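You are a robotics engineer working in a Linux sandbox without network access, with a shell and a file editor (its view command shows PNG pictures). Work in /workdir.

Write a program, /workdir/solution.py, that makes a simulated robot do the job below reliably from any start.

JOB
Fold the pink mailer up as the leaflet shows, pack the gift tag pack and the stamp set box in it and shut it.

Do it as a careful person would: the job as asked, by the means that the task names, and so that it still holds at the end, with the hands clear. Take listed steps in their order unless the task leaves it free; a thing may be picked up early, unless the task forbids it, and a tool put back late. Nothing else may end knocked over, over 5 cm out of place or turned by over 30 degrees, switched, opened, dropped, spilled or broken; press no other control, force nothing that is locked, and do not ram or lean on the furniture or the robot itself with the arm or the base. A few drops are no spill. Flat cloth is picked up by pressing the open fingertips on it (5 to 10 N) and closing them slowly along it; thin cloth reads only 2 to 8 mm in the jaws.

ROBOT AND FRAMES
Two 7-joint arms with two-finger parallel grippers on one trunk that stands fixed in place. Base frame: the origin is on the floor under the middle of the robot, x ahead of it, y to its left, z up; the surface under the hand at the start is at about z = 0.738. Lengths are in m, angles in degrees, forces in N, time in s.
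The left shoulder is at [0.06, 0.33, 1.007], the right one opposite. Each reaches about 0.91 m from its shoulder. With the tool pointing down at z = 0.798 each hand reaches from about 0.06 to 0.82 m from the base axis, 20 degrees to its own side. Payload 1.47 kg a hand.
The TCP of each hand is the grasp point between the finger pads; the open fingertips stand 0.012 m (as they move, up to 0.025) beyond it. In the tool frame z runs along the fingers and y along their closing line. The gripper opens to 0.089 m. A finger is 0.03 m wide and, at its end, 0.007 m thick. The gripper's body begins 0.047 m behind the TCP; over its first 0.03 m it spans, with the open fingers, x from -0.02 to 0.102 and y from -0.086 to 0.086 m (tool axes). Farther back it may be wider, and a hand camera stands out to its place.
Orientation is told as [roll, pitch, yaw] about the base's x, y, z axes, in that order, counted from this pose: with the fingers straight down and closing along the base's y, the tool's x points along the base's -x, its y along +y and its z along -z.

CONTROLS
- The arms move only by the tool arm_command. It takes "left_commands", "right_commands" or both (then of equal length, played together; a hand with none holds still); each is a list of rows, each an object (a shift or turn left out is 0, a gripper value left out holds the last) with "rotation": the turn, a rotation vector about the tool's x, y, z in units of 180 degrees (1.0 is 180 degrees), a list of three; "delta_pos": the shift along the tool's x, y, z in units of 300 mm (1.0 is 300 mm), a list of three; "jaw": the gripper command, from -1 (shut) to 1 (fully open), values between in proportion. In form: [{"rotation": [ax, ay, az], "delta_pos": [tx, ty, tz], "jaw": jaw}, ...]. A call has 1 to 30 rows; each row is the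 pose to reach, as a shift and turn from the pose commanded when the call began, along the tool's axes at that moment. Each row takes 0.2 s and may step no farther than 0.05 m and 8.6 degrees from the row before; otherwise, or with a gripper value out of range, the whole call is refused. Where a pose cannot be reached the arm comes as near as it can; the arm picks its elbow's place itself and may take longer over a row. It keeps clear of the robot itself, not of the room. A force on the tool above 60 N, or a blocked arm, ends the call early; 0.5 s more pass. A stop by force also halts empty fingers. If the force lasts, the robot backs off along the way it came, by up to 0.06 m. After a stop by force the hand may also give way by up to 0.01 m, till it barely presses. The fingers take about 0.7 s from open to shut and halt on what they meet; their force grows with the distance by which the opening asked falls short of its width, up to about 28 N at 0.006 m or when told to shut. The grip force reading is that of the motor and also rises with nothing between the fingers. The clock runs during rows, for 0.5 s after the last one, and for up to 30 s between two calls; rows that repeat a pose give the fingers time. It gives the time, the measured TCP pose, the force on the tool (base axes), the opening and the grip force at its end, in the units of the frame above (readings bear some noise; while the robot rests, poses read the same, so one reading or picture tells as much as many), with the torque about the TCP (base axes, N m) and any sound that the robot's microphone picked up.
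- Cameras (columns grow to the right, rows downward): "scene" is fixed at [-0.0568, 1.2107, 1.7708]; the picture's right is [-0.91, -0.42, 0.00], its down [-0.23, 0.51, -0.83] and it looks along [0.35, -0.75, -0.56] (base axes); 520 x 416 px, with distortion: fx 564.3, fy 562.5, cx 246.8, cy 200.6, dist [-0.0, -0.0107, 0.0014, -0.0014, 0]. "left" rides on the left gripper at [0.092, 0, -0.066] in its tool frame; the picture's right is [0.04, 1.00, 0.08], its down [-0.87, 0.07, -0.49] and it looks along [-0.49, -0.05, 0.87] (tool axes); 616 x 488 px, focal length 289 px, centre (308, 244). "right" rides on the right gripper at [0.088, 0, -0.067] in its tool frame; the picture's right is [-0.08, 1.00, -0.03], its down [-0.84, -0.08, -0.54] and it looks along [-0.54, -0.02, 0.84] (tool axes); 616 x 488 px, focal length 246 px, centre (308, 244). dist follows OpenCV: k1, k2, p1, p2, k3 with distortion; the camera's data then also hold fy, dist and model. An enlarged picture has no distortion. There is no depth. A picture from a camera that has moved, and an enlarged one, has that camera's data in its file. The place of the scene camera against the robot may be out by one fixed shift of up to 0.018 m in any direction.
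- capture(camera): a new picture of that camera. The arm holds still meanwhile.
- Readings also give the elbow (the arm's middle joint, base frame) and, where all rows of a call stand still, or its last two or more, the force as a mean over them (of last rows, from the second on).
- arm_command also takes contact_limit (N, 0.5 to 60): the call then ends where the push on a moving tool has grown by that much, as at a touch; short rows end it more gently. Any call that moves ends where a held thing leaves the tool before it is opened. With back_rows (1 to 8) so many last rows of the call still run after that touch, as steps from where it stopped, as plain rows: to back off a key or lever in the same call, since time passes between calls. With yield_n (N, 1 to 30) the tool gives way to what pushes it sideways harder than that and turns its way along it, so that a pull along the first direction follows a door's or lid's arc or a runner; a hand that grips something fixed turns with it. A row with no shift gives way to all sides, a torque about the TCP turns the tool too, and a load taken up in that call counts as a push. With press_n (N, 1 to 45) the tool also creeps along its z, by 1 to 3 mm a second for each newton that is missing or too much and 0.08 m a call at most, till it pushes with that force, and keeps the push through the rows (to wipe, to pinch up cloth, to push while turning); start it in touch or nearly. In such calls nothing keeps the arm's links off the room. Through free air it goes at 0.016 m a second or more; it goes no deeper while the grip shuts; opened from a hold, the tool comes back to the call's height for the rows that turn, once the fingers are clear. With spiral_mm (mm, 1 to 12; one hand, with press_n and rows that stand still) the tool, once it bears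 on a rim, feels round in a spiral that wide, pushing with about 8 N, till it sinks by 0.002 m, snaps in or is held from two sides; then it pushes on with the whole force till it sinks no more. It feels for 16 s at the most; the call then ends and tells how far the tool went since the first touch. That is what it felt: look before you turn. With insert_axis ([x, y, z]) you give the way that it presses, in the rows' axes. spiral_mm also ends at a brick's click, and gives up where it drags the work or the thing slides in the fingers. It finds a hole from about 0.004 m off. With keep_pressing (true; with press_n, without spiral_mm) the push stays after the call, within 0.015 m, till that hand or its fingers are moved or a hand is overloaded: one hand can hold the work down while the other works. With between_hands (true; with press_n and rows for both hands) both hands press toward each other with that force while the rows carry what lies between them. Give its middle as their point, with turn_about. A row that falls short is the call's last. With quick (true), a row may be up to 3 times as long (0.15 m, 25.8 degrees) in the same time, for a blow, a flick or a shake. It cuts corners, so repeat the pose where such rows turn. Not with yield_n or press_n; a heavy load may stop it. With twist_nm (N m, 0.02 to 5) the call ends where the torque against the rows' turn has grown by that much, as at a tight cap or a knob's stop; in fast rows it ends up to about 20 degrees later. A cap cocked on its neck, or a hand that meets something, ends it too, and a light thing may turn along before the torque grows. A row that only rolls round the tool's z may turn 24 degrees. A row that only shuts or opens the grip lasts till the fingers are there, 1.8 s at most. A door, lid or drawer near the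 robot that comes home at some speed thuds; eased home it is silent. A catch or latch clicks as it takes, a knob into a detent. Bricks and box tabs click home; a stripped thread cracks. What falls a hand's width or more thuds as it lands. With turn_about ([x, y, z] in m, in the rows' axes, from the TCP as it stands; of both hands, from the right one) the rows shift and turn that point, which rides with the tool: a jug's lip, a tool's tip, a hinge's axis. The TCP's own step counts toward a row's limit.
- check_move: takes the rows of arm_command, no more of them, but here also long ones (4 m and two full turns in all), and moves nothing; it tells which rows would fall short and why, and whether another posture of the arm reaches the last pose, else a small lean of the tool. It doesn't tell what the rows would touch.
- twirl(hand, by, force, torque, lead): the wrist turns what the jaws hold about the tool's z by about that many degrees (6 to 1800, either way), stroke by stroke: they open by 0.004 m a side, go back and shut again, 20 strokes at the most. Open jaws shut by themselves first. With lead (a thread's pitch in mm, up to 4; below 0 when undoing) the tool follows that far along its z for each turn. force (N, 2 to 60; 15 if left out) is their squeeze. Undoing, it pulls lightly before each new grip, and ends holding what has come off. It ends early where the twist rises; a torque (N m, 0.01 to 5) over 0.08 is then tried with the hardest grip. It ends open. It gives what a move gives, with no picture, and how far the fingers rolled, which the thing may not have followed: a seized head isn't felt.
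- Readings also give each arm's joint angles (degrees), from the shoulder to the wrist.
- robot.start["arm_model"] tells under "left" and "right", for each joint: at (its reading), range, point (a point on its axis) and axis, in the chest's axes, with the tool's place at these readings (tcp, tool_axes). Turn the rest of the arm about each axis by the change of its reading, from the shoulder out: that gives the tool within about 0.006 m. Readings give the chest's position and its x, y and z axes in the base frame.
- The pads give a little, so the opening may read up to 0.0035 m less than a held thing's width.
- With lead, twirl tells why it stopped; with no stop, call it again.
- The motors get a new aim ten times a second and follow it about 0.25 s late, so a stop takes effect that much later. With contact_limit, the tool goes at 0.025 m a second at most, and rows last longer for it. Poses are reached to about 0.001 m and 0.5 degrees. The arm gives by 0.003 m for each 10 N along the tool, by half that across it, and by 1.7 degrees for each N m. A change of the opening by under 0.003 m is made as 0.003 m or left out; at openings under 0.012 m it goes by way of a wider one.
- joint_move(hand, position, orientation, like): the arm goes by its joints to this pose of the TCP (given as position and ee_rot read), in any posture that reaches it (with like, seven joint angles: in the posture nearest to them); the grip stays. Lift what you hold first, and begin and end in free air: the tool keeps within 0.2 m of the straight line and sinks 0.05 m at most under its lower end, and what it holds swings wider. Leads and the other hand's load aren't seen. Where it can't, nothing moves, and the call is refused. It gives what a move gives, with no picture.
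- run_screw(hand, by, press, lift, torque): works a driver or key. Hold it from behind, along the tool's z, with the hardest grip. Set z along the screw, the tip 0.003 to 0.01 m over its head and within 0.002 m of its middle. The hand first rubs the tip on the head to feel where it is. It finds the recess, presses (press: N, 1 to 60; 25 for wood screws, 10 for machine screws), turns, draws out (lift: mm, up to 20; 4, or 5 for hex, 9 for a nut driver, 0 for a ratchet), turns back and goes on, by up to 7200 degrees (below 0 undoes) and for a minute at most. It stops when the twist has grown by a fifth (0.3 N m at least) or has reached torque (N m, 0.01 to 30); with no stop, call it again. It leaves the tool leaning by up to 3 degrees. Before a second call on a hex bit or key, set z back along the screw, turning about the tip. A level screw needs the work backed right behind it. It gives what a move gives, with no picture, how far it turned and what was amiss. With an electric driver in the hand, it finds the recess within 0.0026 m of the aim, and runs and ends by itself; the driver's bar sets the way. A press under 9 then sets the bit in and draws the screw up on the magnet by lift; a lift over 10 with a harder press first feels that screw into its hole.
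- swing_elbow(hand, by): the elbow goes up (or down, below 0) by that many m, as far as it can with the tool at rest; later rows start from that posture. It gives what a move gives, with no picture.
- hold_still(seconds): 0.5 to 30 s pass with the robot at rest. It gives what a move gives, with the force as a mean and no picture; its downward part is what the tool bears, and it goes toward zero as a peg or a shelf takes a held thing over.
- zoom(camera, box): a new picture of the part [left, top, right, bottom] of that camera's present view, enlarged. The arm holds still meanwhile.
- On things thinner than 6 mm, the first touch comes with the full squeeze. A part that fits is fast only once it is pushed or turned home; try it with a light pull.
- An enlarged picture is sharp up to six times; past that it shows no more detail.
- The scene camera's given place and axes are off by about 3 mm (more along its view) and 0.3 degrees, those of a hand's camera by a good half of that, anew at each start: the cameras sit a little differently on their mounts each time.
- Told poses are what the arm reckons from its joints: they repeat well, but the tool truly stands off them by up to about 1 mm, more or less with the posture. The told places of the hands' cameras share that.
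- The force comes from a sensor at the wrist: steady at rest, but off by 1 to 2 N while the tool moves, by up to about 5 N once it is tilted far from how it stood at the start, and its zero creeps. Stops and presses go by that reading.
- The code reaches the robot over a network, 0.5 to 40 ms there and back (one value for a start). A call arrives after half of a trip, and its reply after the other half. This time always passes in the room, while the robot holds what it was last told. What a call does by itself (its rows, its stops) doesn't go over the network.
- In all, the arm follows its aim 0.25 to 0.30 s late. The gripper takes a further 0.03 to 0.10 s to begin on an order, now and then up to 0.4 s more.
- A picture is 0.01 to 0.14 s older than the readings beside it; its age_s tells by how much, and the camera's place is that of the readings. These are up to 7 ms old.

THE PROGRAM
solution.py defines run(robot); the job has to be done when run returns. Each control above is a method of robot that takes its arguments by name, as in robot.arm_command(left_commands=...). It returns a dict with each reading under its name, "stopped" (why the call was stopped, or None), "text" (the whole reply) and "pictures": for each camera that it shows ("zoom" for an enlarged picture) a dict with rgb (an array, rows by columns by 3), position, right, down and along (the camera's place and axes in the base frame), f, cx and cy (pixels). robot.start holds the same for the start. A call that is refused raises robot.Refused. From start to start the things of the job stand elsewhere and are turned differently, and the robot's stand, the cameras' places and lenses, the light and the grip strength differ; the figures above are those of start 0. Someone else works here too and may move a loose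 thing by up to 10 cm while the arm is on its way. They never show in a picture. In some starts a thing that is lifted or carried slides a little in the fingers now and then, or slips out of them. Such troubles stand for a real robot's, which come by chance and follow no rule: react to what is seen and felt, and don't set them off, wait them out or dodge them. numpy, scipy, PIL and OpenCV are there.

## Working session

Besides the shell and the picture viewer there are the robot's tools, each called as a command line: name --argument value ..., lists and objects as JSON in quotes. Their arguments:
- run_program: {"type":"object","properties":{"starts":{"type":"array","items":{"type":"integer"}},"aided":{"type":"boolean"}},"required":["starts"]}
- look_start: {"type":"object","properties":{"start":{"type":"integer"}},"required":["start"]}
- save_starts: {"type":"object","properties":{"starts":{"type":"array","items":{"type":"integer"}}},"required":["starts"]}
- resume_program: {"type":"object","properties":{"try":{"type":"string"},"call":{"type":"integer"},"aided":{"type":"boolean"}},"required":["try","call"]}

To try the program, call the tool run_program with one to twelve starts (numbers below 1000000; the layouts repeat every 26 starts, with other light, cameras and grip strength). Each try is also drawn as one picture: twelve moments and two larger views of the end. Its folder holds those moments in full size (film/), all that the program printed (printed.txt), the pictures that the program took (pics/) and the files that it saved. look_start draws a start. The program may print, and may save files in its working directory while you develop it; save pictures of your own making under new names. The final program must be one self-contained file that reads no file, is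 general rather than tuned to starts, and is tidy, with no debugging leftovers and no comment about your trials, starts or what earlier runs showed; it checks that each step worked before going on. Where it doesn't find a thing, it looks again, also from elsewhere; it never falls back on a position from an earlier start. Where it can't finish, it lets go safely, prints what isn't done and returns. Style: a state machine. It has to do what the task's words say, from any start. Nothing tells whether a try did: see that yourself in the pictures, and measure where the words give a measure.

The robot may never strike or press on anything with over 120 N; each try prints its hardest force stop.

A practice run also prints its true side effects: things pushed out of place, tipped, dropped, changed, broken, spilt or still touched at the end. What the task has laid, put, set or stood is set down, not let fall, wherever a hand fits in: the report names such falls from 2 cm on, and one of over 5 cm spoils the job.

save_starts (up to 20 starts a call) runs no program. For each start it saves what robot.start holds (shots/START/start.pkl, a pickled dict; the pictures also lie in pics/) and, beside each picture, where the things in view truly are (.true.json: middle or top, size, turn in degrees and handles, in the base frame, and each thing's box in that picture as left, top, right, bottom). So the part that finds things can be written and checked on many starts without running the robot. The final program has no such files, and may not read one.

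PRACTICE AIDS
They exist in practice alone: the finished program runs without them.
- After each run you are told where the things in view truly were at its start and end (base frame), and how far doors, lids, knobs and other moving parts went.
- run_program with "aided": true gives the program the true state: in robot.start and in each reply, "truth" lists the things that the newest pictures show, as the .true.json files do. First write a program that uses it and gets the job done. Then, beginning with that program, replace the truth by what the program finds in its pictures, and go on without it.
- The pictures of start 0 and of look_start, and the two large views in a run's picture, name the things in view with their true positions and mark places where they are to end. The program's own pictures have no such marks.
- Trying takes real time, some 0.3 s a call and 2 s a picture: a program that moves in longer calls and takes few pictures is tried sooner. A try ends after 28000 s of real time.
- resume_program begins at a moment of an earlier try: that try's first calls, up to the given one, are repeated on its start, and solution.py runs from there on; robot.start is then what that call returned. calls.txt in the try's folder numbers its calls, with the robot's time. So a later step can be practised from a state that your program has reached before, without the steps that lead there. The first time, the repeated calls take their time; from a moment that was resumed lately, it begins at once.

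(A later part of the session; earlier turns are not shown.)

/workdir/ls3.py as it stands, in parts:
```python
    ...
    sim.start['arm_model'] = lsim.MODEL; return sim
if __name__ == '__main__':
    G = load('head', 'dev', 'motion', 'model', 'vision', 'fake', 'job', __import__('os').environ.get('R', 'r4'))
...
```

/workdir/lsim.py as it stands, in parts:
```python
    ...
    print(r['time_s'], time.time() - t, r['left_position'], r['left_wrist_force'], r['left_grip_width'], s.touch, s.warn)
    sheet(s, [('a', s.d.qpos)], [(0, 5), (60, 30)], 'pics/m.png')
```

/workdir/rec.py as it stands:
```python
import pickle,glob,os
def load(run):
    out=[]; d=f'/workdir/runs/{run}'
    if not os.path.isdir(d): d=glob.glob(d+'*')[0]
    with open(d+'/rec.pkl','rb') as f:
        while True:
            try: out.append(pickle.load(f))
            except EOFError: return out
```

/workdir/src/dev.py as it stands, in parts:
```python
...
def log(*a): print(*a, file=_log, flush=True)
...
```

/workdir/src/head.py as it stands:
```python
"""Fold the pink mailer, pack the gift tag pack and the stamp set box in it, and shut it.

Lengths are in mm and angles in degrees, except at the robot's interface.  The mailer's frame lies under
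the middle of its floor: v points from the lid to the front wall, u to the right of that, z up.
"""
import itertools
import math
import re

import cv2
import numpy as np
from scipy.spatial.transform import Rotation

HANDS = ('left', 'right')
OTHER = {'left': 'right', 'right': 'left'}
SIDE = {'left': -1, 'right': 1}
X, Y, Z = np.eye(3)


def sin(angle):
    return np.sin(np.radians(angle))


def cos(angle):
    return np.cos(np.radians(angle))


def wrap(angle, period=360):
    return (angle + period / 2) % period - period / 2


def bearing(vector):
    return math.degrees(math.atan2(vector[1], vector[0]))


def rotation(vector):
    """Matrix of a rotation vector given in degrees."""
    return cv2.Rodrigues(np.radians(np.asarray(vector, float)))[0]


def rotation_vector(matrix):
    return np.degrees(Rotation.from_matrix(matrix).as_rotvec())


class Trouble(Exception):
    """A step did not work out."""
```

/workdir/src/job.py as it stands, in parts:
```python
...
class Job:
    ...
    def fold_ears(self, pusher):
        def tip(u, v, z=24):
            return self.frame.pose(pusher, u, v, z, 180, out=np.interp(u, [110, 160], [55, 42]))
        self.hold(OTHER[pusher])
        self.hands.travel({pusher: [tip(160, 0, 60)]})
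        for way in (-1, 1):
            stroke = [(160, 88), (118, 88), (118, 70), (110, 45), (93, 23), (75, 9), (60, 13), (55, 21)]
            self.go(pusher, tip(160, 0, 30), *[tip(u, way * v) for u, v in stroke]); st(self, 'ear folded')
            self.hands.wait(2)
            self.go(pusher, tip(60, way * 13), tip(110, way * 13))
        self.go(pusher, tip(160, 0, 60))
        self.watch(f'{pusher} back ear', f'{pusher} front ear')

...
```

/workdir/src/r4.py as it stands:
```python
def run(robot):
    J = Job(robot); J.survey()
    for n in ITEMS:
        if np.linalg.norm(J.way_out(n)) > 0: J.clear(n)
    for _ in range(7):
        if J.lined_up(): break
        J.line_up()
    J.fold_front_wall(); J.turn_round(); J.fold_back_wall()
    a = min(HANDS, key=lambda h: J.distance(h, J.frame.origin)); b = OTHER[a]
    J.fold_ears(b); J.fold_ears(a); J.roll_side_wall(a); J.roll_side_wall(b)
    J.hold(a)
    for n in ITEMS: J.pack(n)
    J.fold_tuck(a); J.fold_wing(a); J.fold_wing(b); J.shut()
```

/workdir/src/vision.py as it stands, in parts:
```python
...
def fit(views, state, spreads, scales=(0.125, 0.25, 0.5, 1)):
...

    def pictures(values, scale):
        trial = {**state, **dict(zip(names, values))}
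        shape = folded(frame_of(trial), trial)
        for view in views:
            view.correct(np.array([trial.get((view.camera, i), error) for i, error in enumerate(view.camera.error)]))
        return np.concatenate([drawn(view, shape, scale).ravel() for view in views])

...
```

run_program --starts '[10,6,1]' --aided true

```text
start 10: the program ran to its end; ended at 428 s after 285 calls; force stops 0; side effects: swap box lid is still touched; swap box flap is still touched; picture: runs/037_start10/film.png
truly, at the start (base frame, m): pink mailer middle [0.684, 0.129, 0.742], turned 67.0 degrees; gift tag pack middle [0.649, -0.167, 0.748], turned 44.0 degrees; pink mailer inside top [0.68, 0.13, 0.743], turned 67.0 degrees; stamp set box middle [0.543, 0.376, 0.749], turned -17.0 degrees; pink mailer tuck flap middle [0.457, 0.224, 0.742], turned to -0.0 degrees (shut 90.0, open 0.0); glue bottle middle [0.584, -0.387, 0.828], turned -172.0 degrees; pink mailer lid middle [0.53, 0.193, 0.742], turned to -0.0 degrees (shut 90.0, open 0.0); pink mailer right lid wing middle [0.568, 0.285, 0.742], turned to 0.0 degrees (shut 90.0, open 0.0); pink mailer left lid wing middle [0.491, 0.102, 0.742], turned to 0.0 degrees (shut 90.0, open 0.0); pink mailer back wall middle [0.606, 0.161, 0.742], turned to -0.0 degrees (shut 90.0, open 0.0); pink mailer right back ear middle [0.65, 0.261, 0.742], turned to 0.0 degrees (shut 90.0, open 0.0)
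truly, at the end (base frame, m): pink mailer middle [0.577, 0.246, 0.814], turned 99.0 degrees; gift tag pack middle [0.574, 0.218, 0.834], turned 99.0 degrees; pink mailer inside top [0.573, 0.246, 0.816], turned 99.0 degrees; stamp set box middle [0.56, 0.284, 0.81], turned -82.0 degrees; pink mailer tuck flap middle [0.529, 0.286, 0.943], turned to 172.0 degrees (shut 90.0, open 0.0); pink mailer lid middle [0.524, 0.277, 0.919], turned to 8.4 degrees (shut 90.0, open 0.0); pink mailer left lid wing middle [0.557, 0.209, 0.943], turned to 92.5 degrees (shut 90.0, open 0.0); pink mailer right lid wing middle [0.52, 0.368, 0.885], turned to 27.1 degrees (shut 90.0, open 0.0); pink mailer back wall middle [0.522, 0.248, 0.842], turned to 90.3 degrees (shut 90.0, open 0.0); pink mailer left wall top middle [0.585, 0.188, 0.901], turned to 85.0 degrees (shut 90.0, open 0.0); pink mailer right inner wall middle [0.559, 0.358, 0.837], turned to 73.3 degrees (shut 90.0, open 0.0); pink mailer left inner wall middle [0.587, 0.181, 0.872], turned to 94.3 degrees (shut 90.0, open 0.0); pink mailer front wall middle [0.63, 0.265, 0.844], turned to 87.4 degrees (shut 90.0, open 0.0); pink mailer left outer wall middle [0.588, 0.174, 0.874], turned to 89.5 degrees (shut 90.0, open 0.0); pink mailer right wall top middle [0.555, 0.382, 0.818], turned to 44.2 degrees (shut 90.0, open 0.0); pink mailer right outer wall middle [0.56, 0.355, 0.799], turned to 49.4 degrees (shut 90.0, open 0.0)
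truly, parts that move: pink mailer tuck flap turns from 90 (shut) to 0 (open) degrees: -0 at the start, -0 to 172 on the way, 172 at the end; pink mailer lid turns from 90 (shut) to 0 (open) degrees: -0 at the start, -2.1 to 59.3 on the way, 8.4 at the end; pink mailer right lid wing turns from 90 (shut) to 0 (open) degrees: 0 at the start, 0 to 85.5 on the way, 27.1 at the end; pink mailer left lid wing turns from 90 (shut) to 0 (open) degrees: 0 at the start, 0 to 161.8 on the way, 92.5 at the end; pink mailer back wall turns from 90 (shut) to 0 (open) degrees: -0 at the start, -0 to 150.6 on the way, 90.3 at the end; pink mailer right back ear turns from 90 (shut) to 0 (open) degrees: 0 at the start, -37.8 to 145.3 on the way, 86.6 at the end; pink mailer left back ear turns from 90 (shut) to 0 (open) degrees: 0 at the start, -37.8 to 146.5 on the way, 89.5 at the end; pink mailer left inner wall turns from 90 (shut) to 0 (open) degrees: 0 at the start, 0 to 100.3 on the way, 94.3 at the end

start 6: the program ran to its end; ended at 42 s after 30 calls; force stops 0; side effects: swap box hangs over the edge; picture: runs/037_start6/film.png
truly, at the start (base frame, m): pink mailer middle [0.48, 0.185, 0.739], turned -28.0 degrees; gift tag pack middle [0.38, 0.506, 0.746], turned 77.0 degrees; pink mailer inside top [0.482, 0.188, 0.741], turned -28.0 degrees; stamp set box middle [0.528, -0.073, 0.746], turned -127.0 degrees; pink mailer right front ear middle [0.537, 0.06, 0.739], turned to -0.0 degrees (shut 90.0, open 0.0); pink mailer left lid wing middle [0.472, 0.38, 0.739], turned to 0.0 degrees (shut 90.0, open 0.0); pink mailer left back ear middle [0.423, 0.309, 0.739], turned to 0.0 degrees (shut 90.0, open 0.0); pink mailer front wall middle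 [0.44, 0.111, 0.739], turned to 0.0 degrees (shut 90.0, open 0.0); pink mailer lid middle [0.559, 0.333, 0.739], turned to -0.0 degrees (shut 90.0, open 0.0); pink mailer back wall middle [0.52, 0.259, 0.739], turned to -0.0 degrees (shut 90.0, open 0.0); pink mailer left outer wall middle [0.375, 0.241, 0.739], turned to -0.0 degrees (shut 90.0, open 0.0); pink mailer left wall top middle [0.345, 0.257, 0.739], turned to 0.0 degrees (shut 90.0, open 0.0); pink mailer tuck flap middle [0.596, 0.402, 0.739], turned to -0.0 degrees (shut 90.0, open 0.0); pink mailer left inner wall middle [0.316, 0.273, 0.739], turned to 0.0 degrees (shut 90.0, open 0.0); pink mailer right outer wall middle [0.585, 0.129, 0.739], turned to -0.0 degrees (shut 90.0, open 0.0); pink mailer right wall top middle [0.615, 0.113, 0.739], turned to 0.0 degrees (shut 90.0, open 0.0)
truly, at the end (base frame, m): pink mailer middle [0.288, 0.22, 0.739], turned -90.0 degrees; gift tag pack middle [0.38, 0.506, 0.746], turned 77.0 degrees; pink mailer inside top [0.292, 0.22, 0.741], turned -90.0 degrees; stamp set box middle [0.528, -0.073, 0.746], turned -127.0 degrees; pink mailer front wall middle [0.204, 0.219, 0.739], turned to -0.0 degrees (shut 90.0, open 0.0); pink mailer right front ear middle [0.206, 0.111, 0.739], turned to 0.0 degrees (shut 90.0, open 0.0); pink mailer right outer wall middle [0.289, 0.101, 0.739], turned to 0.0 degrees (shut 90.0, open 0.0); pink mailer left back ear middle [0.371, 0.329, 0.739], turned to 0.1 degrees (shut 90.0, open 0.0); pink mailer left lid wing middle [0.456, 0.32, 0.739], turned to 0.1 degrees (shut 90.0, open 0.0); pink mailer right wall top middle [0.289, 0.067, 0.739], turned to -0.0 degrees (shut 90.0, open 0.0); pink mailer left front ear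 middle [0.205, 0.328, 0.739], turned to 0.0 degrees (shut 90.0, open 0.0); pink mailer left wall top middle [0.288, 0.373, 0.739], turned to 0.0 degrees (shut 90.0, open 0.0); pink mailer right inner wall middle [0.289, 0.034, 0.739], turned to 0.0 degrees (shut 90.0, open 0.0); pink mailer left inner wall middle [0.288, 0.406, 0.739], turned to 0.0 degrees (shut 90.0, open 0.0); pink mailer left outer wall middle [0.288, 0.339, 0.739], turned to -0.0 degrees (shut 90.0, open 0.0); pink mailer back wall middle [0.373, 0.22, 0.739], turned to -0.0 degrees (shut 90.0, open 0.0)
truly, parts that move: pink mailer right front ear turns from 90 (shut) to 0 (open) degrees: -0 at the start, -0 to -0 on the way, 0 at the end; pink mailer left lid wing turns from 90 (shut) to 0 (open) degrees: 0 at the start, 0 to 0.1 on the way, 0.1 at the end; pink mailer left back ear turns from 90 (shut) to 0 (open) degrees: 0 at the start, 0 to 0.1 on the way, 0.1 at the end; pink mailer front wall turns from 90 (shut) to 0 (open) degrees: 0 at the start, 0 to 0 on the way, -0 at the end; pink mailer lid turns from 90 (shut) to 0 (open) degrees: -0 at the start, -0 to -0 on the way, 0 at the end; pink mailer back wall turns from 90 (shut) to 0 (open) degrees: -0 at the start, -0 to -0 on the way, -0 at the end; pink mailer left outer wall turns from 90 (shut) to 0 (open) degrees: -0 at the start, -0 to -0 on the way, -0 at the end; pink mailer left wall top turns from 90 (shut) to 0 (open) degrees: 0 at the start, 0 to 0 on the way, 0 at the end

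start 1: the program ran to its end; ended at 99 s after 68 calls; force stops 0; side effects: swap box front is still touched; picture: runs/037_start1/film.png
truly, at the start (base frame, m): pink mailer middle [0.556, -0.149, 0.74], turned -10.0 degrees; gift tag pack middle [0.514, 0.158, 0.748], turned -67.0 degrees; pink mailer inside top [0.557, -0.145, 0.742], turned -10.0 degrees; stamp set box middle [0.399, -0.398, 0.748], turned 104.0 degrees; pink mailer tuck flap middle [0.599, 0.094, 0.74], turned to -0.0 degrees (shut 90.0, open 0.0); pink mailer left lid wing middle [0.487, 0.034, 0.74], turned to 0.0 degrees (shut 90.0, open 0.0); pink mailer lid middle [0.585, 0.016, 0.74], turned to -0.0 degrees (shut 90.0, open 0.0); pink mailer left front ear middle [0.435, -0.212, 0.74], turned to -0.0 degrees (shut 90.0, open 0.0); pink mailer back wall middle [0.571, -0.065, 0.74], turned to -0.0 degrees (shut 90.0, open 0.0); pink mailer left back ear middle [0.464, -0.048, 0.74], turned to 0.0 degrees (shut 90.0, open 0.0); pink mailer right lid wing middle [0.683, 0.0, 0.74], turned to 0.0 degrees (shut 90.0, open 0.0); pink mailer front wall middle [0.542, -0.232, 0.74], turned to 0.0 degrees (shut 90.0, open 0.0); glue bottle middle [0.512, -0.55, 0.826], turned -128.0 degrees; pink mailer left outer wall middle [0.439, -0.128, 0.74], turned to -0.0 degrees (shut 90.0, open 0.0); pink mailer right back ear middle [0.678, -0.085, 0.74], turned to 0.0 degrees (shut 90.0, open 0.0); pink mailer left wall top middle [0.406, -0.122, 0.74], turned to 0.0 degrees (shut 90.0, open 0.0)
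truly, at the end (base frame, m): pink mailer middle [0.339, -0.045, 0.798], turned -103.0 degrees; gift tag pack middle [0.524, 0.199, 0.748], turned -67.0 degrees; pink mailer inside top [0.338, -0.044, 0.803], turned -103.0 degrees; stamp set box middle [0.399, -0.398, 0.748], turned 104.0 degrees; pink mailer front wall middle [0.307, -0.037, 0.736], turned to 68.3 degrees (shut 90.0, open 0.0); pink mailer right front ear middle [0.283, -0.143, 0.736], turned to -0.1 degrees (shut 90.0, open 0.0); pink mailer left front ear middle [0.332, 0.069, 0.736], turned to -0.1 degrees (shut 90.0, open 0.0); pink mailer back wall middle [0.346, -0.046, 0.883], turned to -1.4 degrees (shut 90.0, open 0.0); pink mailer right outer wall middle [0.312, -0.161, 0.798], turned to 0.4 degrees (shut 90.0, open 0.0); pink mailer left outer wall middle [0.366, 0.071, 0.799], turned to 0.2 degrees (shut 90.0, open 0.0); pink mailer right wall top middle [0.304, -0.193, 0.798], turned to -0.0 degrees (shut 90.0, open 0.0); pink mailer left wall top middle [0.373, 0.104, 0.799], turned to -0.0 degrees (shut 90.0, open 0.0); pink mailer right back ear middle [0.322, -0.152, 0.881], turned to 0.5 degrees (shut 90.0, open 0.0); pink mailer left back ear middle [0.371, 0.06, 0.881], turned to 0.1 degrees (shut 90.0, open 0.0); pink mailer right inner wall middle [0.297, -0.226, 0.798], turned to 0.0 degrees (shut 90.0, open 0.0); pink mailer left inner wall middle [0.38, 0.137, 0.799], turned to -0.0 degrees (shut 90.0, open 0.0)
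truly, parts that move: pink mailer tuck flap turns from 90 (shut) to 0 (open) degrees: -0 at the start, -0 to -0 on the way, 0 at the end; pink mailer left lid wing turns from 90 (shut) to 0 (open) degrees: 0 at the start, 0 to 0.1 on the way, 0.1 at the end; pink mailer lid turns from 90 (shut) to 0 (open) degrees: -0 at the start, -0 to -0 on the way, -0 at the end; pink mailer left front ear turns from 90 (shut) to 0 (open) degrees: -0 at the start, -52.7 to -0 on the way, -0.1 at the end; pink mailer back wall turns from 90 (shut) to 0 (open) degrees: -0 at the start, -1.4 to -0 on the way, -1.4 at the end; pink mailer left back ear turns from 90 (shut) to 0 (open) degrees: 0 at the start, 0 to 0.1 on the way, 0.1 at the end; pink mailer right lid wing turns from 90 (shut) to 0 (open) degrees: 0 at the start, 0 to 0 on the way, 0 at the end; pink mailer front wall turns from 90 (shut) to 0 (open) degrees: 0 at the start, 0 to 153.2 on the way, 68.3 at the end
```

```bash
cd /workdir; cat > lg.sh <<'E'
#!/bin/bash
# lg.sh [run] : log of that (or the last) run
cd /workdir; d=$(ls -d runs/$1* | tail -1); [ -d runs/$1 ] && [ -n "$1" ] && d=runs/$1; echo $d $(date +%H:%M); if grep -q RESUMED $d/log.txt; then sed -n '/RESUMED/,$p' $d/log.txt; else cat $d/log.txt; fi | grep -v "changed by as much as was asked" | sed -e 's/-0\b/0/g' -e 's/e(0 0 0)//g' -e 's/ t0//' -e 's/array(//g' | cut -c1-200
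E
./lg.sh 037_start10 | grep -v -e look -e touched
```

```text
runs/037_start10 07:24
edge [428.7 113.  740.3] 9.0
#9 12s gripped 11 L:w43.7 M(684 129 742) -23
#12 16s cleared M(684 129 742) -23
#24 33s slid -50 {'right': [182. ,  49.5])} L:F(0 -2 7) R:F(2 3 5) M(640 115 742) -69
   off [ -6.  -13.5   0. ] 4 hub [-13.7 198.6   0. ]
#36 49s slid -50 {'left': [  71.5, -236. ])} L:F(3 -2 3) R:F(0 2 7)e(-1 0 -1) M(594 96 742) -115
   off [-19.4  -5.3   0. ] 4 hub [  5.9 186.    0. ]
#49 69s slid -59 {'left': [  71.5, -236. ])} L:F(-2 2 4) R:F(1 -1 7) M(560 117 742) -170
   off [-18.7  -6.8   0. ] 4 hub [ 15.8 175.9   0. ]
#59 81s slid -1 {'left': [175, -50]), 'right': [-175,  -50])} L:F(0 2 6) R:F(0 3 4) M(514 110 742) -171
   off [-1.   2.7  0. ] 0 hub [ 16.9 126.3   0. ]
#66 90s press R:F(3 -4 22) M(511 110 742) -171
#68 94s folded L:F(1 -3 1)e(0 -1 0) R:F(3 -2 23)e(-1 1 0) M(513 111 742) -172 fw=132
#72 104s held 155 L:F(-2 -6 11)e(0 1 4) R:F(3 0 24)e(-1 1 0) M(513 111 742) -172 fw=154 lfe=-55 rfe=-55
#82 121s gripped M(512 111 742) -172 fw=91 lfe=-30 rfe=-30
#83 126s turned L:F(1 1 1)e(0 -1 0) M(631 143 742) 9 fw=100
#90 136s press side R:F(7 -3 17) M(632 145 742) 9 fw=91
#92 141s upright L:F(0 -1 1)e(2 -1 0) R:F(8 -3 20)e(-1 1 0) M(634 146 743) 8 bw=72 lid=10 tf=3
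#93 144s folded L:F(0 0 3)e(1 0 0) R:F(8 -4 20)e(-2 1 0) M(634 146 742) 8 bw=130 lid=1 tf=1
#98 154s held 152 L:F(-2 -4 11)e(0 0 6) R:F(9 -4 21)e(-2 1 0) M(634 146 742) 8 bw=151 lbe=-38 lid=-2 rbe=-38
#100 160s released R:F(9 -4 21)e(-2 1 0) M(634 146 742) 8 bw=89 lbe=-18 rbe=-18
#108 171s gripped M(634 146 742) 8 lid=0
#109 173s held M(538 130 742) 9 bw=81 fw=88
#113 180s ear folded R:F(1 3 1)e(1 -1 -1) M(537 131 742) 9 rbe=146
#116 188s ear folded R:F(1 2 1)e(0 1 0) M(538 130 742) 9 bw=79 rbe=83
#122 197s left M(539 131 742) 9
#127 203s gripped R:F(1 1 2)e(1 1 2) M(540 130 742) 9
#128 204s held R:F(-1 3 3)e(0 1 2) M(539 131 742) 9
#132 209s ear folded R:F(1 1 4)e(1 0 2) M(538 129 742) 9 bw=80 lbe=145
#135 216s ear folded R:F(2 0 5)e(1 0 1) M(538 129 742) 9 bw=79 lbe=80
#141 224s held R:F(2 0 5)e(1 0 1) M(538 129 742) 9
#145 230s lid pushed R:F(0 1 4)e(0 0 1) M(538 131 742) 9 bw=89 lid=1
#146 233s lifted R:F(-1 1 5)e(-1 -2 2) M(537 128 755) 9 t8 row=8
#147 234s under R:F(-1 0 5)e(-1 -2 2) M(537 128 755) 9 t8
#148 235s lowered R:F(-1 0 4)e(0 0 1) M(538 129 742) 9 liw=7 low=24 lwt=8 row=1
#149 237s level L:F(-1 1 2)e(0 0 1) R:F(0 1 4)e(1 1 1) M(539 128 742) 9 bw=84 lbe=89 lfe=-57 liw=12 low=85 lwt=81
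#150 240s down L:F(-1 2 4)e(-1 0 0) R:F(1 1 4)e(1 1 1) M(539 128 742) 9 lfe=-68 liw=65 low=89 lwt=96
#151 242s g L:F(3 0 3)e(1 -1 0) R:F(0 1 4)e(0 0 1) M(538 129 742) 9 lbe=92 lfe=-76 liw=105 lwt=70
#152 243s i L:F(0 -4 14)e(0 0 4) R:F(0 2 3)e(0 0 1) M(538 129 742) 9 liw=110
#153 246s side done R:F(1 0 6)e(0 0 1) M(538 129 742) 9 lbe=90 lfe=-68 liw=107
#155 248s pressed L:F(-1 -8 17) R:F(-1 1 3)e(0 0 1) M(538 129 742) 9
#160 254s left R:F(0 0 0)e(0 -1 -2) M(539 128 742) 8 fw=81 lfe=-56
#165 259s gripped M(541 129 743) 8 t1 fw=88 lfe=-67
#166 260s held M(529 180 742) 9
#170 266s lid pushed R:F(1 2 1)e(-1 -1 0) M(529 180 742) 9 bw=90
#171 269s lifted L:F(1 1 1)e(0 -1 -1) M(528 182 755) 9 t9
#172 270s under L:F(1 1 2)e(-1 -1 -1) R:F(1 2 1)e(1 0 1) M(528 182 755) 9 t9
#173 271s lowered R:F(1 1 -1)e(1 0 0) M(529 181 742) 9 riw=7 row=22 rwt=8
#174 273s level L:F(-2 1 -1) R:F(1 0 2)e(1 1 1) M(529 181 742) 9 rbe=89 rfe=-57 riw=11 row=86 rwt=84
#176 277s down M(529 181 742) 9 lfe=-58 liw=86 low=86 lwt=54 rfe=-68 riw=62 row=89 rwt=98
#177 278s g L:F(3 0 0)e(1 0 0) R:F(-4 0 2)e(-2 0 2) R:w19.9 M(529 180 742) 9 rfe=-72 riw=100 rwt=72
#178 280s i L:F(1 1 -1)e(-1 0 -1) R:F(-2 1 7)e(-1 1 6) M(529 181 742) 9 rwt=80 heard: click, click
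#179 283s side done M(529 182 742) 9 rfe=-67
#181 285s pressed L:F(0 1 -2)e(-1 0 -1) R:F(3 -5 16) M(529 182 742) 9 rfe=-69 riw=94 rwt=85
#186 290s held M(537 132 743) 9 t1 rfe=-67
#189 293s left M(529 140 742) 13 lbe=86 lfe=-41 liw=63 low=51 lwt=48
#195 299s gripped 13 R:F(0 0 3)e(0 1 1) R:w50.0 M(529 140 742) 13
#196 303s above R:w50.0 M(529 140 742) 13
#201 308s packed M(529 140 742) 13
#211 315s gripped 11 L:F(0 1 3)e(0 1 1) L:w43.7 M(529 140 742) 13
#212 318s above L:w43.7 M(529 140 742) 13
#217 324s packed M(529 140 742) 13 liw=63 low=42 lwt=48
#223 329s gripped M(529 140 742) 14
#224 331s held R:F(-1 0 1)e(0 -2 0) M(549 52 742) 9
#228 338s tuck gripped M(549 51 742) 9 lid=0
#229 344s tuck folded L:F(0 1 2) R:F(0 -1 1)e(0 -2 0) M(548 51 742) 9 lbe=84 tf=116
#230 348s tuck free M(549 51 742) 9
#233 351s held R:F(-1 -1 3)e(0 1 0) M(551 52 742) 9
#237 357s wing up L:F(-6 -2 2)e(-4 1 1) R:F(6 4 2)e(7 4 0) M(556 46 745) 8 t3 fw=91 lbe=80 llw=41 low=45 lid=8 rfe=-70
#239 360s wing pinched L:F(-5 0 0)e(-2 1 0) L:w30.9 R:F(3 0 2)e(7 2 1) M(552 44 743) 10 t1 fw=89 lbe=83 liw=66 llw=86 lwt=51 lid=3 rfe=-67 tf=58
#244 369s left R:F(0 0 0)e(6 2 1) M(555 44 742) 9 bw=89 llw=52 rfe=-65
#249 376s gripped M(555 44 742) 9 lbe=85 low=49
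#250 377s held L:F(2 0 2)e(0 -1 1) M(524 210 742) 9
#254 383s wing up L:F(0 1 4)e(-1 0 1) R:F(6 2 2)e(2 1 0) M(524 211 743) 9 t2 lbe=87 rlw=88
#255 385s wing pinched L:F(0 0 4)e(-1 -1 1) R:F(4 3 1)e(1 1 0) M(523 212 742) 8 lid=-2 rlw=162
#260 394s held L:F(-3 -1 6)e(-3 1 1) M(537 134 742) 9 bw=90
#263 397s left M(537 134 742) 9 fw=87 rlw=92
#268 403s behind R:F(2 1 2)e(-1 -1 0) M(537 134 742) 9
#270 408s caged L:F(0 1 4)e(-1 1 1) R:F(1 1 2) M(537 134 742) 9 liw=68 lid=16 tf=105
#271 409s half L:F(-2 -12 30)e(-1 -1 14) L:w40.3 R:F(1 1 2) M(537 134 742) 9 liw=71 llw=44 lid=32 tf=108
#272 411s over L:F(1 -5 28)e(-1 1 14) R:F(1 1 2) M(537 134 742) 9 liw=100 llw=27 lid=43 tf=110
#273 412s entered L:F(-1 -7 16)e(0 -1 5) L:w56.5 R:F(1 1 2) M(548 135 743) 9 t2 lbe=96 liw=109 llw=10 lid=56 tf=133
#274 414s in L:F(0 -2 6)e(0 -1 1) R:F(1 1 2) M(561 137 742) 9 lbe=101 liw=93 tf=111
#275 415s down L:F(1 -2 6)e(0 0 1) L:w79.2 R:F(1 1 2) M(562 137 744) 9 t2 lbe=103 liw=97 lid=59 tf=115
#276 417s up L:F(0 -3 10)e(0 -1 4) L:w51.7 R:F(1 1 2) M(577 140 742) 9 lbe=89 liw=78 llw=19 lid=42 tf=141
#278 420s pressed L:F(1 4 11) L:w62.8 R:F(1 1 2) M(577 140 742) 9 lbe=91 liw=82 llw=12 lid=52 tf=153
real time 629
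```

```bash
cd /workdir && ./lg.sh 037_start6 | grep -v -e touched; ./lg.sh 037_start1 | grep -v -e touched; python3 -c "
from rec import load
R = load('037_start1'); t = R[-1][1]['text']; print([l for l in t.split('\n') if 'joint' in l or 'reach' in l or 'position' in l or 'rot' in l])
"; cat vt.py
```

```text
runs/037_start6 07:24
edge [207.4 222.7 737.3] 0.5
#15 24s slid -50 {'right': [-182. ,  -49.5])} L:F(-1 0 7) R:F(2 1 4) M(382 215 739) -168
   off [0.2 1.4 0. ] -1 hub [  0.9 218.3   0. ]
#25 37s slid -10 {'left': [175, -50]), 'right': [-175,  -50])} L:F(1 2 5) R:F(2 3 6) M(292 220 739) -180
   off [-2.5  2.8  0. ] 0 hub [  3.8 126.2   0. ]
EXC Trouble('the right hand fell short of its place') ['run:939', 'run:902', 'fold_front_wall:670', 'travel:236', 'move:218']
real time 57
runs/037_start1 07:24
edge [321.8 -50.4 738.3] -12.5
#9 11s gripped 13 L:w49.0 M(556 -149 740) -100
#12 15s cleared M(556 -149 740) -100
#24 34s slid -50 {'right': [-182. ,  -49.5])} L:F(-2 -1 8)e(-1 -4 0) R:F(3 1 6) M(452 -122 741) -148
   off [-7.1  6.2  0. ] 1 hub [  8.8 173.3   0. ]
#36 52s slid -46 {'right': [-182. ,  -49.5])} L:F(-2 -1 8)e(1 0 0) R:F(4 3 6) M(438 -80 741) 167
   off [-5.9  6.5  0. ] 2 hub [  4.4 163.3   0. ]
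#46 63s slid 2 {'left': [175, -50]), 'right': [-175,  -50])} L:F(0 3 5) R:F(1 3 5) M(404 -73 741) 167
   off [0.2 2.4 0. ] 0 hub [  3.7 126.6   0. ]
#53 72s press R:F(4 -4 26) M(401 -72 740) 168
#55 76s folded L:F(0 -2 1)e(0 -1 1) R:F(3 2 22)e(-1 4 0) M(406 -71 740) 166 fw=130
#59 86s held 155 L:F(-2 -3 9)e(0 1 3) R:F(3 1 24)e(-1 4 0) M(406 -71 740) 166 fw=153 lfe=-53 rfe=-53
  #66 look z=738 x=404 y=-71 heading=167 rfe=-28 lfe=-28
EXC Trouble('the right hand fell short of its place') ['run:939', 'run:902', 'turn_round:699', 'grip_front_wall:686', 'travel:236', 'move:218']
real time 121
['left_position: [0.5681, 0.1876, 0.9609]', 'left_ee_rot: [0.0, -20.0, -102.5]', 'left_joint angles: [-0.4, 12.4, 9.0, 104.2, 19.7, 66.3, 77.4]', 'right_position: [0.278, -0.0321, 0.7692]', 'right_ee_rot: [77.4, 23.9, -106.4]', 'right_joint angles: [52.5, 42.7, 37.7, 137.3, -88.2, 103.2, 109.1]', "right hand out of reach, approached as far as the arm can: row 9 (row 9: the arm would meet the robot's body; short by 0.01 m and 5.0 degrees)", "right joints allow a turn about the tool's z of: [10.0, -30.0]", 'chest position: [0.0, 0.0003, 1.0069]']
import sys,time,pickle,json,glob,numpy as np,cv2,math
sys.path.insert(0,'/workdir')
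from rec import load
G=globals(); exec(''.join(open('/workdir/src/'+f+'.py').read() for f in ('head','motion','model','vision')),G)
np.set_printoptions(precision=1,suppress=True,linewidth=200)
class FH(Hands):
    def __init__(s,r): s.reply=r
def true_pose(things):
    """pose from all pivots that lie in the floor's plane"""
    T={t['name'].replace('pink mailer ',''):t for t in things}
    ref={'pink mailer':(0,0),'front wall':(0,54),'back wall':(0,-54),'left outer wall':(88.3,0),'right outer wall':(-88.3,0)}
    flat=lambda n:abs(T.get(n,{}).get('now',9))<.6
    if flat('back wall'): ref['lid']=(0,-114.8); ref['tuck flap']=(0,-219.4)
    for n,s in (('left',1),('right',-1)):
        if flat(n+' outer wall'): ref[n+' wall top']=(s*149.4,0); ref[n+' inner wall']=(s*156.1,0)
    A=[];B=[]
    for n,p in ref.items():
        if n in T: A.append(complex(*p)); q=T[n].get('pivot',T[n]['centre']); B.append(complex(q[0],q[1])*1000)
    if 'pink mailer' not in T: return None
    m=T['pink mailer']; A=np.array(A);B=np.array(B)
    r=((B-B.mean())*(A-A.mean()).conj()).sum()+3300*np.exp(1j*math.radians(m['yaw']-180)); r/=abs(r); o=(B-r*A).mean()
    return dict(x=o.real,y=o.imag,z=(sum(m['foot_top_z'])+m['centre'][2])/3*1000-1.6,heading=wrap(math.degrees(np.angle(r))+90))
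def err(s,t): return np.array([s['x']-t['x'],s['y']-t['y'],s['z']-t['z'],wrap(s['heading']-t['heading'])])
def merged(L):
    last={}; out=[]
    for n,r in L:
        if isinstance(r,dict): last={**last,**r}
        out.append((n,last))
    return out
```

View /workdir/runs/037_start1/film.png

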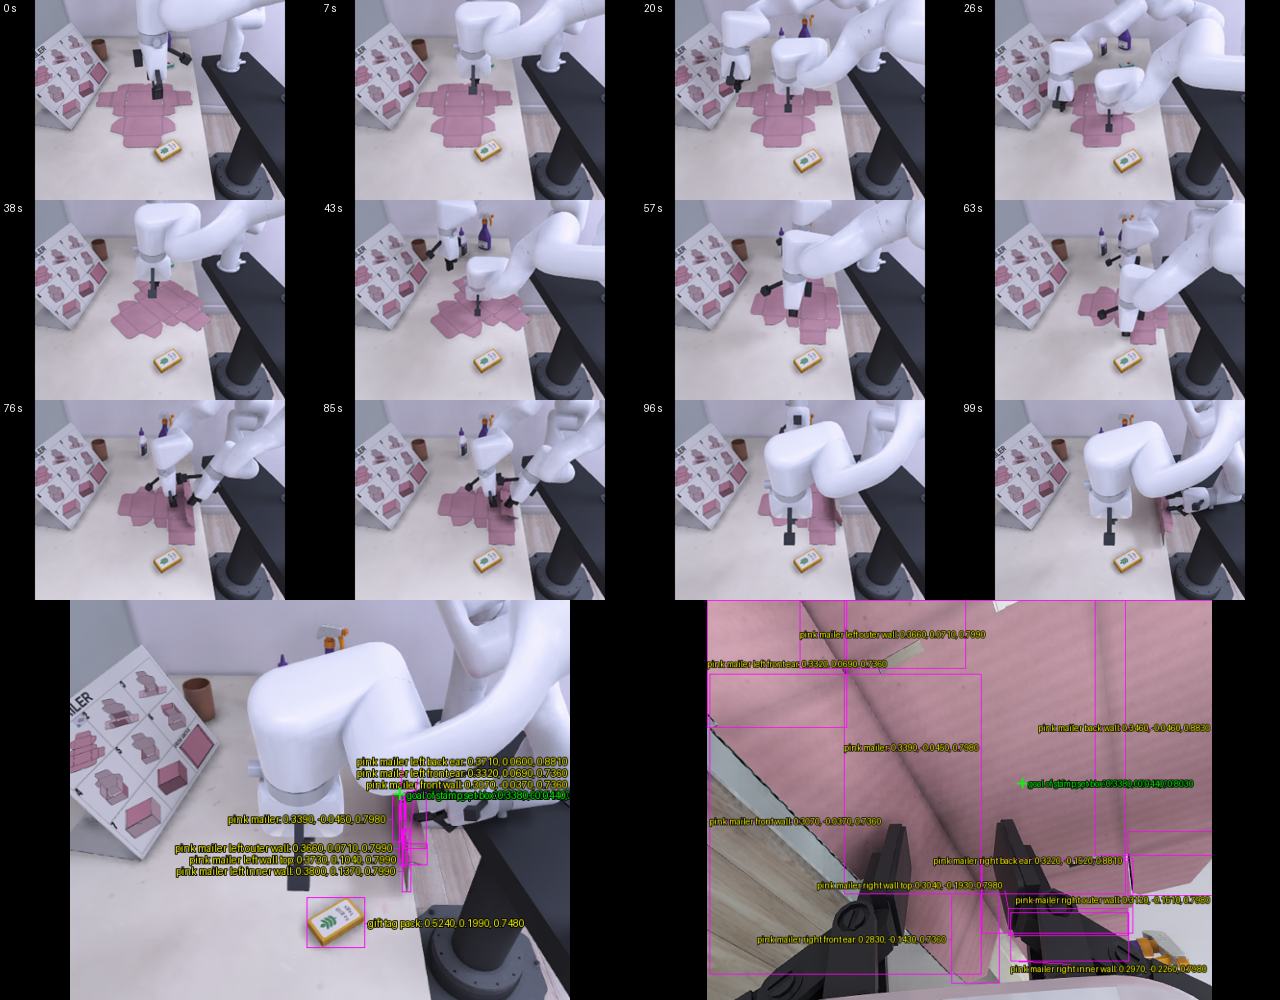

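```bash
cd /workdir
python3 - <<'E'
s = open('src/job.py').read()
s = s.replace("[(160, 88), (118, 88), (118, 70),", "[(160, 112), (110, 112), (118, 88), (118, 70),")
open('src/job.py','w').write(s)
s = open('src/fake.py').read()
s = s.replace("if 'pink mailer' not in T:", "if 'pink mailer' not in T or (CALL[0] > 112 and any(p not in T for p in panels)):")
open('src/fake.py','w').write(s)
E
./mk.sh "src/head.py src/dev.py src/motion.py src/model.py src/vision.py src/fake.py src/job.py src/r4.py" 037_start10 112
```

```text
(no output)
```

resume_program --try "037_start10" --call 112 --aided true

```text
start 10: the program ran to its end; ended at 427 s after 174 calls; force stops 0; side effects: none; picture: runs/038_start10/film.png
truly, at the start (base frame, m): pink mailer middle [0.684, 0.129, 0.742], turned 67.0 degrees; gift tag pack middle [0.649, -0.167, 0.748], turned 44.0 degrees; pink mailer inside top [0.68, 0.13, 0.743], turned 67.0 degrees; stamp set box middle [0.543, 0.376, 0.749], turned -17.0 degrees; pink mailer tuck flap middle [0.457, 0.224, 0.742], turned to -0.0 degrees (shut 90.0, open 0.0); glue bottle middle [0.584, -0.387, 0.828], turned -172.0 degrees; pink mailer lid middle [0.53, 0.193, 0.742], turned to -0.0 degrees (shut 90.0, open 0.0); pink mailer right lid wing middle [0.568, 0.285, 0.742], turned to 0.0 degrees (shut 90.0, open 0.0); pink mailer left lid wing middle [0.491, 0.102, 0.742], turned to 0.0 degrees (shut 90.0, open 0.0); pink mailer back wall middle [0.606, 0.161, 0.742], turned to -0.0 degrees (shut 90.0, open 0.0); pink mailer right back ear middle [0.65, 0.261, 0.742], turned to 0.0 degrees (shut 90.0, open 0.0)
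truly, at the end (base frame, m): pink mailer left wall top middle [0.561, 0.049, 0.803], turned to 87.0 degrees (shut 90.0, open 0.0); pink mailer right wall top middle [0.532, 0.217, 0.803], turned to 90.8 degrees (shut 90.0, open 0.0); pink mailer left lid wing middle [0.558, 0.058, 0.778], turned to 92.9 degrees (shut 90.0, open 0.0); pink mailer right lid wing middle [0.533, 0.208, 0.778], turned to 93.3 degrees (shut 90.0, open 0.0); pink mailer left outer wall middle [0.562, 0.046, 0.773], turned to 89.6 degrees (shut 90.0, open 0.0); pink mailer right outer wall middle [0.532, 0.221, 0.773], turned to 89.5 degrees (shut 90.0, open 0.0); pink mailer left inner wall middle [0.56, 0.053, 0.773], turned to 92.3 degrees (shut 90.0, open 0.0); pink mailer right inner wall middle [0.533, 0.214, 0.773], turned to 88.5 degrees (shut 90.0, open 0.0); pink mailer lid middle [0.546, 0.133, 0.8], turned to 91.4 degrees (shut 90.0, open 0.0); pink mailer front wall middle [0.6, 0.142, 0.772], turned to 89.2 degrees (shut 90.0, open 0.0); pink mailer back wall middle [0.494, 0.124, 0.772], turned to 91.2 degrees (shut 90.0, open 0.0); glue bottle middle [0.584, -0.387, 0.828], turned -172.0 degrees; water mister middle [0.803, -0.342, 0.853], turned -115.0 degrees
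truly, parts that move: pink mailer tuck flap turns from 90 (shut) to 0 (open) degrees: -0 at the start, -0 to 115.5 on the way, 88.2 at the end; pink mailer lid turns from 90 (shut) to 0 (open) degrees: -0 at the start, -3.5 to 91.4 on the way, 91.4 at the end; pink mailer right lid wing turns from 90 (shut) to 0 (open) degrees: 0 at the start, 0 to 163.2 on the way, 93.3 at the end; pink mailer left lid wing turns from 90 (shut) to 0 (open) degrees: 0 at the start, 0 to 162.3 on the way, 92.9 at the end; pink mailer back wall turns from 90 (shut) to 0 (open) degrees: -0 at the start, -0 to 150.6 on the way, 91.2 at the end; pink mailer right back ear turns from 90 (shut) to 0 (open) degrees: 0 at the start, -37.8 to 148.9 on the way, 89.5 at the end; pink mailer left back ear turns from 90 (shut) to 0 (open) degrees: 0 at the start, -37.8 to 147 on the way, 89.5 at the end; pink mailer left inner wall turns from 90 (shut) to 0 (open) degrees: 0 at the start, 0 to 100.8 on the way, 92.3 at the end
```

```bash
cd /workdir && ./lg.sh | grep -v -e touched -e look
```

```text
runs/038_start10 07:35
=== RESUMED
#113 182s ear folded R:F(1 3 1)e(2 0 -1) M(537 131 742) 9 bw=82 rbe=147
#116 190s ear folded L:F(0 2 0)e(-1 1 0) R:F(1 1 0)e(0 1 0) M(538 130 742) 9 bw=80 rbe=83 rfe=152
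#122 200s left M(538 129 742) 9 rfe=86
#127 205s gripped M(538 129 742) 9
#128 207s held M(538 130 742) 9
#132 213s ear folded M(537 130 742) 9 bw=83 lbe=149
#135 220s ear folded M(538 130 742) 9 bw=80 lbe=82 lfe=152
#141 228s held M(538 130 742) 9 lfe=85
#145 234s lid pushed M(537 130 742) 9 bw=89 lid=1
#146 236s lifted M(538 128 756) 9 t9 row=9
#147 237s under M(538 128 756) 9 t9
#148 238s lowered M(539 130 742) 9 liw=7 low=23 lwt=8 row=1
#149 240s level L:F(-1 0 2)e(1 1 2) R:F(1 1 0)e(1 0 -1) M(539 129 742) 9 bw=86 lbe=90 lfe=90 liw=12 low=90 lwt=74
#150 243s down L:F(0 1 3)e(0 -1 -1) M(538 130 742) 9 liw=59 lwt=99
#151 244s g L:F(3 0 2)e(1 0 0) L:w20.4 R:F(-2 2 0) M(538 131 742) 9 lbe=92 lfe=92 liw=100 lwt=72
#152 246s i L:F(1 -3 10)e(-1 1 4) R:F(-2 2 0) M(539 131 742) 9 lbe=90 lfe=90 lwt=80 heard: click, click
#153 249s side done M(538 130 742) 9 bw=88
#155 250s pressed L:F(0 -6 16) M(538 130 742) 9 liw=89 lwt=91
(scene)
#161 257s left M(539 130 742) 9
#166 262s gripped M(540 131 742) 9
#167 263s held M(538 130 743) 9 t1
#171 268s lid pushed R:F(1 2 1) M(537 130 743) 9 t1 bw=91 fw=90
#172 270s lifted R:F(0 1 0)e(0 1 0) M(538 131 758) 9 t9
#173 271s under R:F(0 1 1)e(1 1 0) M(538 131 758) 9 t9
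#174 272s lowered L:F(0 -1 2) R:F(1 2 0)e(0 -1 -1) M(537 129 744) 9 t1 riw=8 row=21 rwt=8
#175 275s level R:F(1 1 2)e(0 0 2) M(538 130 742) 9 t1 rbe=90 rfe=90 riw=12 row=90 rwt=77
#177 278s down L:F(2 0 1)e(1 -1 0) R:F(-1 0 0) M(538 129 742) 9 riw=59 rwt=99
#178 280s g L:F(3 -1 1)e(2 -1 0) R:F(-3 1 1)e(-2 0 1) R:w19.9 M(538 128 743) 9 t1 riw=99 rwt=72
#179 282s i L:F(3 1 0)e(1 0 0) R:F(-2 0 7)e(1 2 4) M(538 129 742) 9 riw=101 rwt=80 heard: click, click
#180 285s side done M(538 130 742) 9
#182 286s pressed L:F(0 1 -1) R:F(3 -7 16) M(538 130 742) 9 riw=92 rwt=87
(scene)
#188 292s held L:F(0 1 3)e(-1 0 0) M(538 131 742) 9 t1
#191 296s left M(537 131 742) 9
#197 302s gripped 13 R:w50.0 M(537 131 742) 9
#198 306s above R:w50.0 M(537 131 742) 9
#203 310s packed M(537 131 742) 9
#213 318s gripped 11 L:F(0 1 3) L:w43.7 M(537 131 742) 9
#214 322s above L:w43.7 M(537 131 742) 9
#219 329s packed M(537 131 742) 9
#225 334s gripped M(538 131 742) 9
#226 336s held M(550 51 743) 9 t1
#230 344s tuck gripped M(550 51 743) 9 t1 lid=-4 tf=3
#231 349s tuck folded L:F(-1 1 5)e(0 0 1) R:F(2 -1 0) M(550 51 742) 9 bw=89 fw=88 lid=1 tf=116
#232 353s tuck free M(551 51 742) 9
(scene)
#236 356s held M(551 51 742) 9
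#240 362s wing up L:F(-3 0 0)e(-1 -1 0) R:F(2 1 0)e(1 0 1) M(551 50 744) 9 t3 bw=91 fw=91 llw=89
#241 364s wing pinched L:F(-1 1 0)e(1 0 0) M(550 50 742) 10 fw=88 llw=163 lid=-2 tf=58
#246 374s left M(550 51 742) 9 llw=94
#251 379s gripped M(550 51 742) 9 t1
#252 381s held L:F(2 0 3)e(0 -1 1) M(524 210 742) 9 t1
#256 387s wing up L:F(0 0 4)e(0 -1 1) R:F(6 2 1)e(1 1 0) M(524 210 744) 9 t2 fw=90 lid=2 rlw=90
#257 389s wing pinched L:F(-1 -1 4)e(0 -1 0) R:F(5 3 2)e(0 1 1) M(523 211 742) 9 fw=88 lid=-2 rlw=162
#262 398s held L:F(-2 -1 6)e(-2 1 0) M(537 133 742) 9 bw=90 rlw=93
#265 401s left M(538 133 742) 9
#270 407s behind R:F(1 2 2) M(538 133 742) 9
#272 412s caged L:F(0 0 4)e(-1 0 1) R:F(2 1 2)e(1 0 0) M(538 133 742) 9 bw=91 lid=14 tf=104
#273 413s half L:F(0 3 6)e(-1 1 3) R:F(2 1 2)e(1 0 0) M(536 133 742) 9 lid=43 tf=114
#274 414s over L:F(1 4 6)e(-1 2 3) R:F(1 1 2)e(1 0 0) M(536 132 742) 9 lid=55 tf=110
#275 415s entered L:F(0 4 6)e(-1 2 4) R:F(1 0 2)e(1 0 0) M(535 132 742) 9 lid=63 tf=106
#276 416s in L:F(1 -2 5)e(0 -1 1) R:F(1 1 2)e(1 0 0) M(547 133 742) 10 lid=69 tf=104
#277 417s down L:F(0 0 4)e(0 0 1) R:F(1 2 2)e(1 0 0) M(547 133 742) 10 lid=84 tf=95
#278 419s up R:F(1 2 2)e(1 0 0) M(547 133 742) 10
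#280 421s pressed L:F(0 -1 6) R:F(1 2 2)e(1 0 0) M(547 133 742) 10 lid=91 tf=88
real time 406
```

View /workdir/runs/038_start10/film.png

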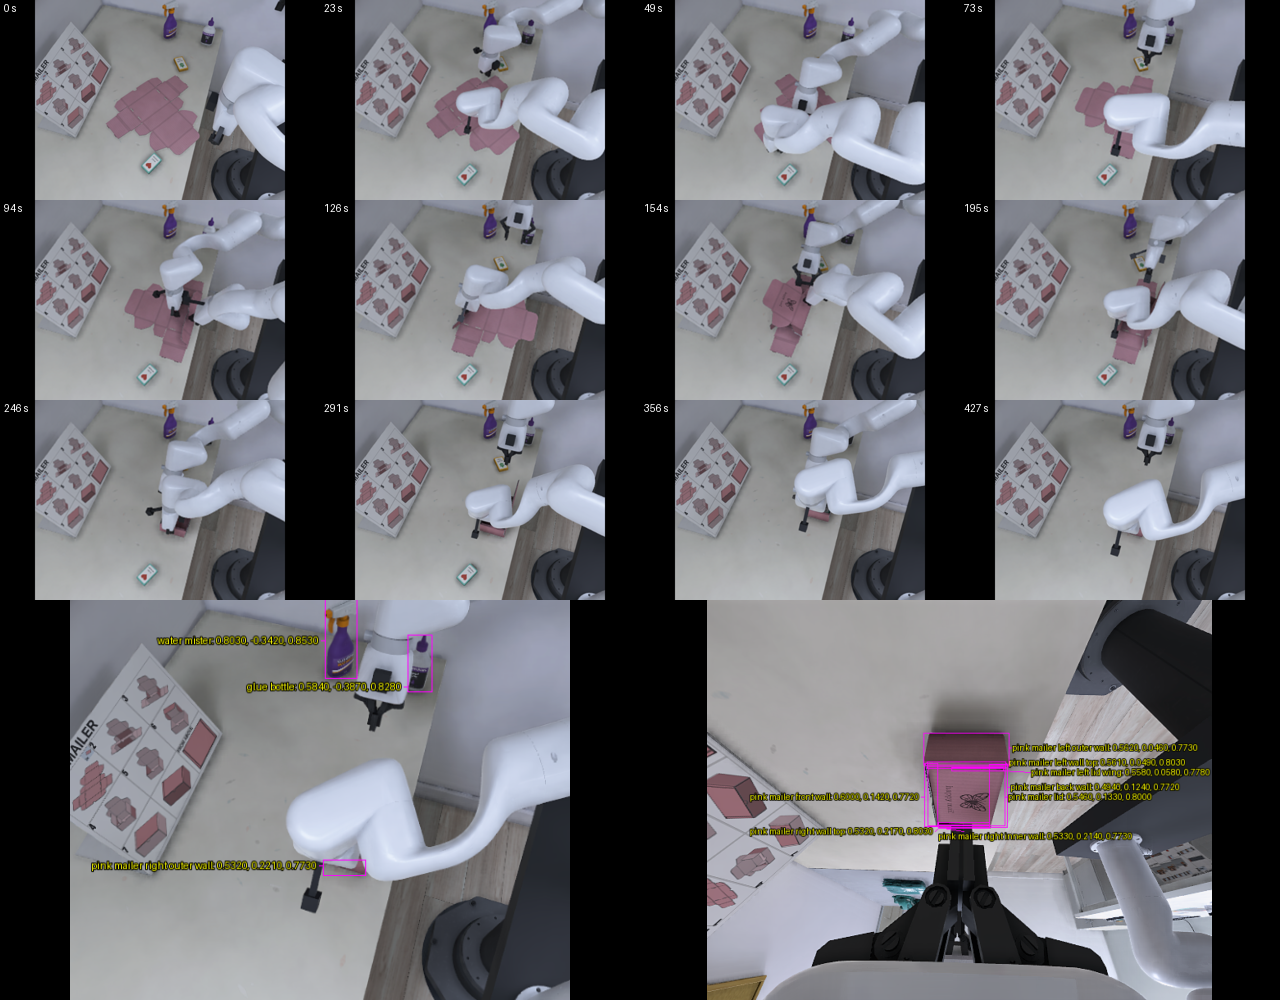

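```bash
cd /workdir; cat > sheet.py <<'E'
import sys, cv2, numpy as np
from rec import load
def sheet(ims, cols, path='pics/m.png', scale=1):
    ims = [cv2.resize(i, None, fx=scale, fy=scale, interpolation=cv2.INTER_AREA) for i in ims]; h, w = ims[0].shape[:2]; ims = [cv2.resize(i, (w, h)) for i in ims]
    ims += [ims[0] * 0] * (-len(ims) % cols)
    cv2.imwrite(path, np.vstack([np.hstack(ims[i:i + cols]) for i in range(0, len(ims), cols)])[..., ::-1])
def label(im, t): im = np.ascontiguousarray(im).copy(); cv2.putText(im, t, (8, 34), 0, 1.1, (255, 255, 0), 3); return im
if __name__ == '__main__':
    R = load(sys.argv[1]); caps = [i for i, (n, r) in enumerate(R) if n == 'capture']
    if len(sys.argv) < 3: print(' '.join('%d%s' % (i, list(R[i][1]['pictures'])[0][0]) for i in caps)); sys.exit()
    sheet([label(p['rgb'], '%d%s' % (i, c[0])) for i in eval(sys.argv[2]) for c, p in R[i][1]['pictures'].items()], int(sys.argv[3]), scale=float(sys.argv[4]))
E
python3 sheet.py 038_start10
```

```text
2l 3r 5l 6r 8l 14l 15r 17l 18r 27l 28r 30l 31r 39l 40r 42l 43r 52l 53r 55l 56r 62l 63r 67l 78l 79r 86l 87r 91l 105l 106r 111r 121r 124l 125r 130l 140l 143l 159l 160s 163l 164r 169r 186r 187s 190r 193l 194r 196r 199r 200l 204r 206l 207r 209l 210r 212l 215l 216r 220l 222l 223r 228l 234l 235s 238l 245l 248l 249r 254r 261r 264r 267l 268r 285l 286r
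```

```bash
cd /workdir && python3 sheet.py 038_start10 "[2,3,5,6,8,14,15,67,78,91,105,106,111,121,140,159,186,196,199,200,204,234,261,286]" 6 0.5
```

```text
(no output)
```

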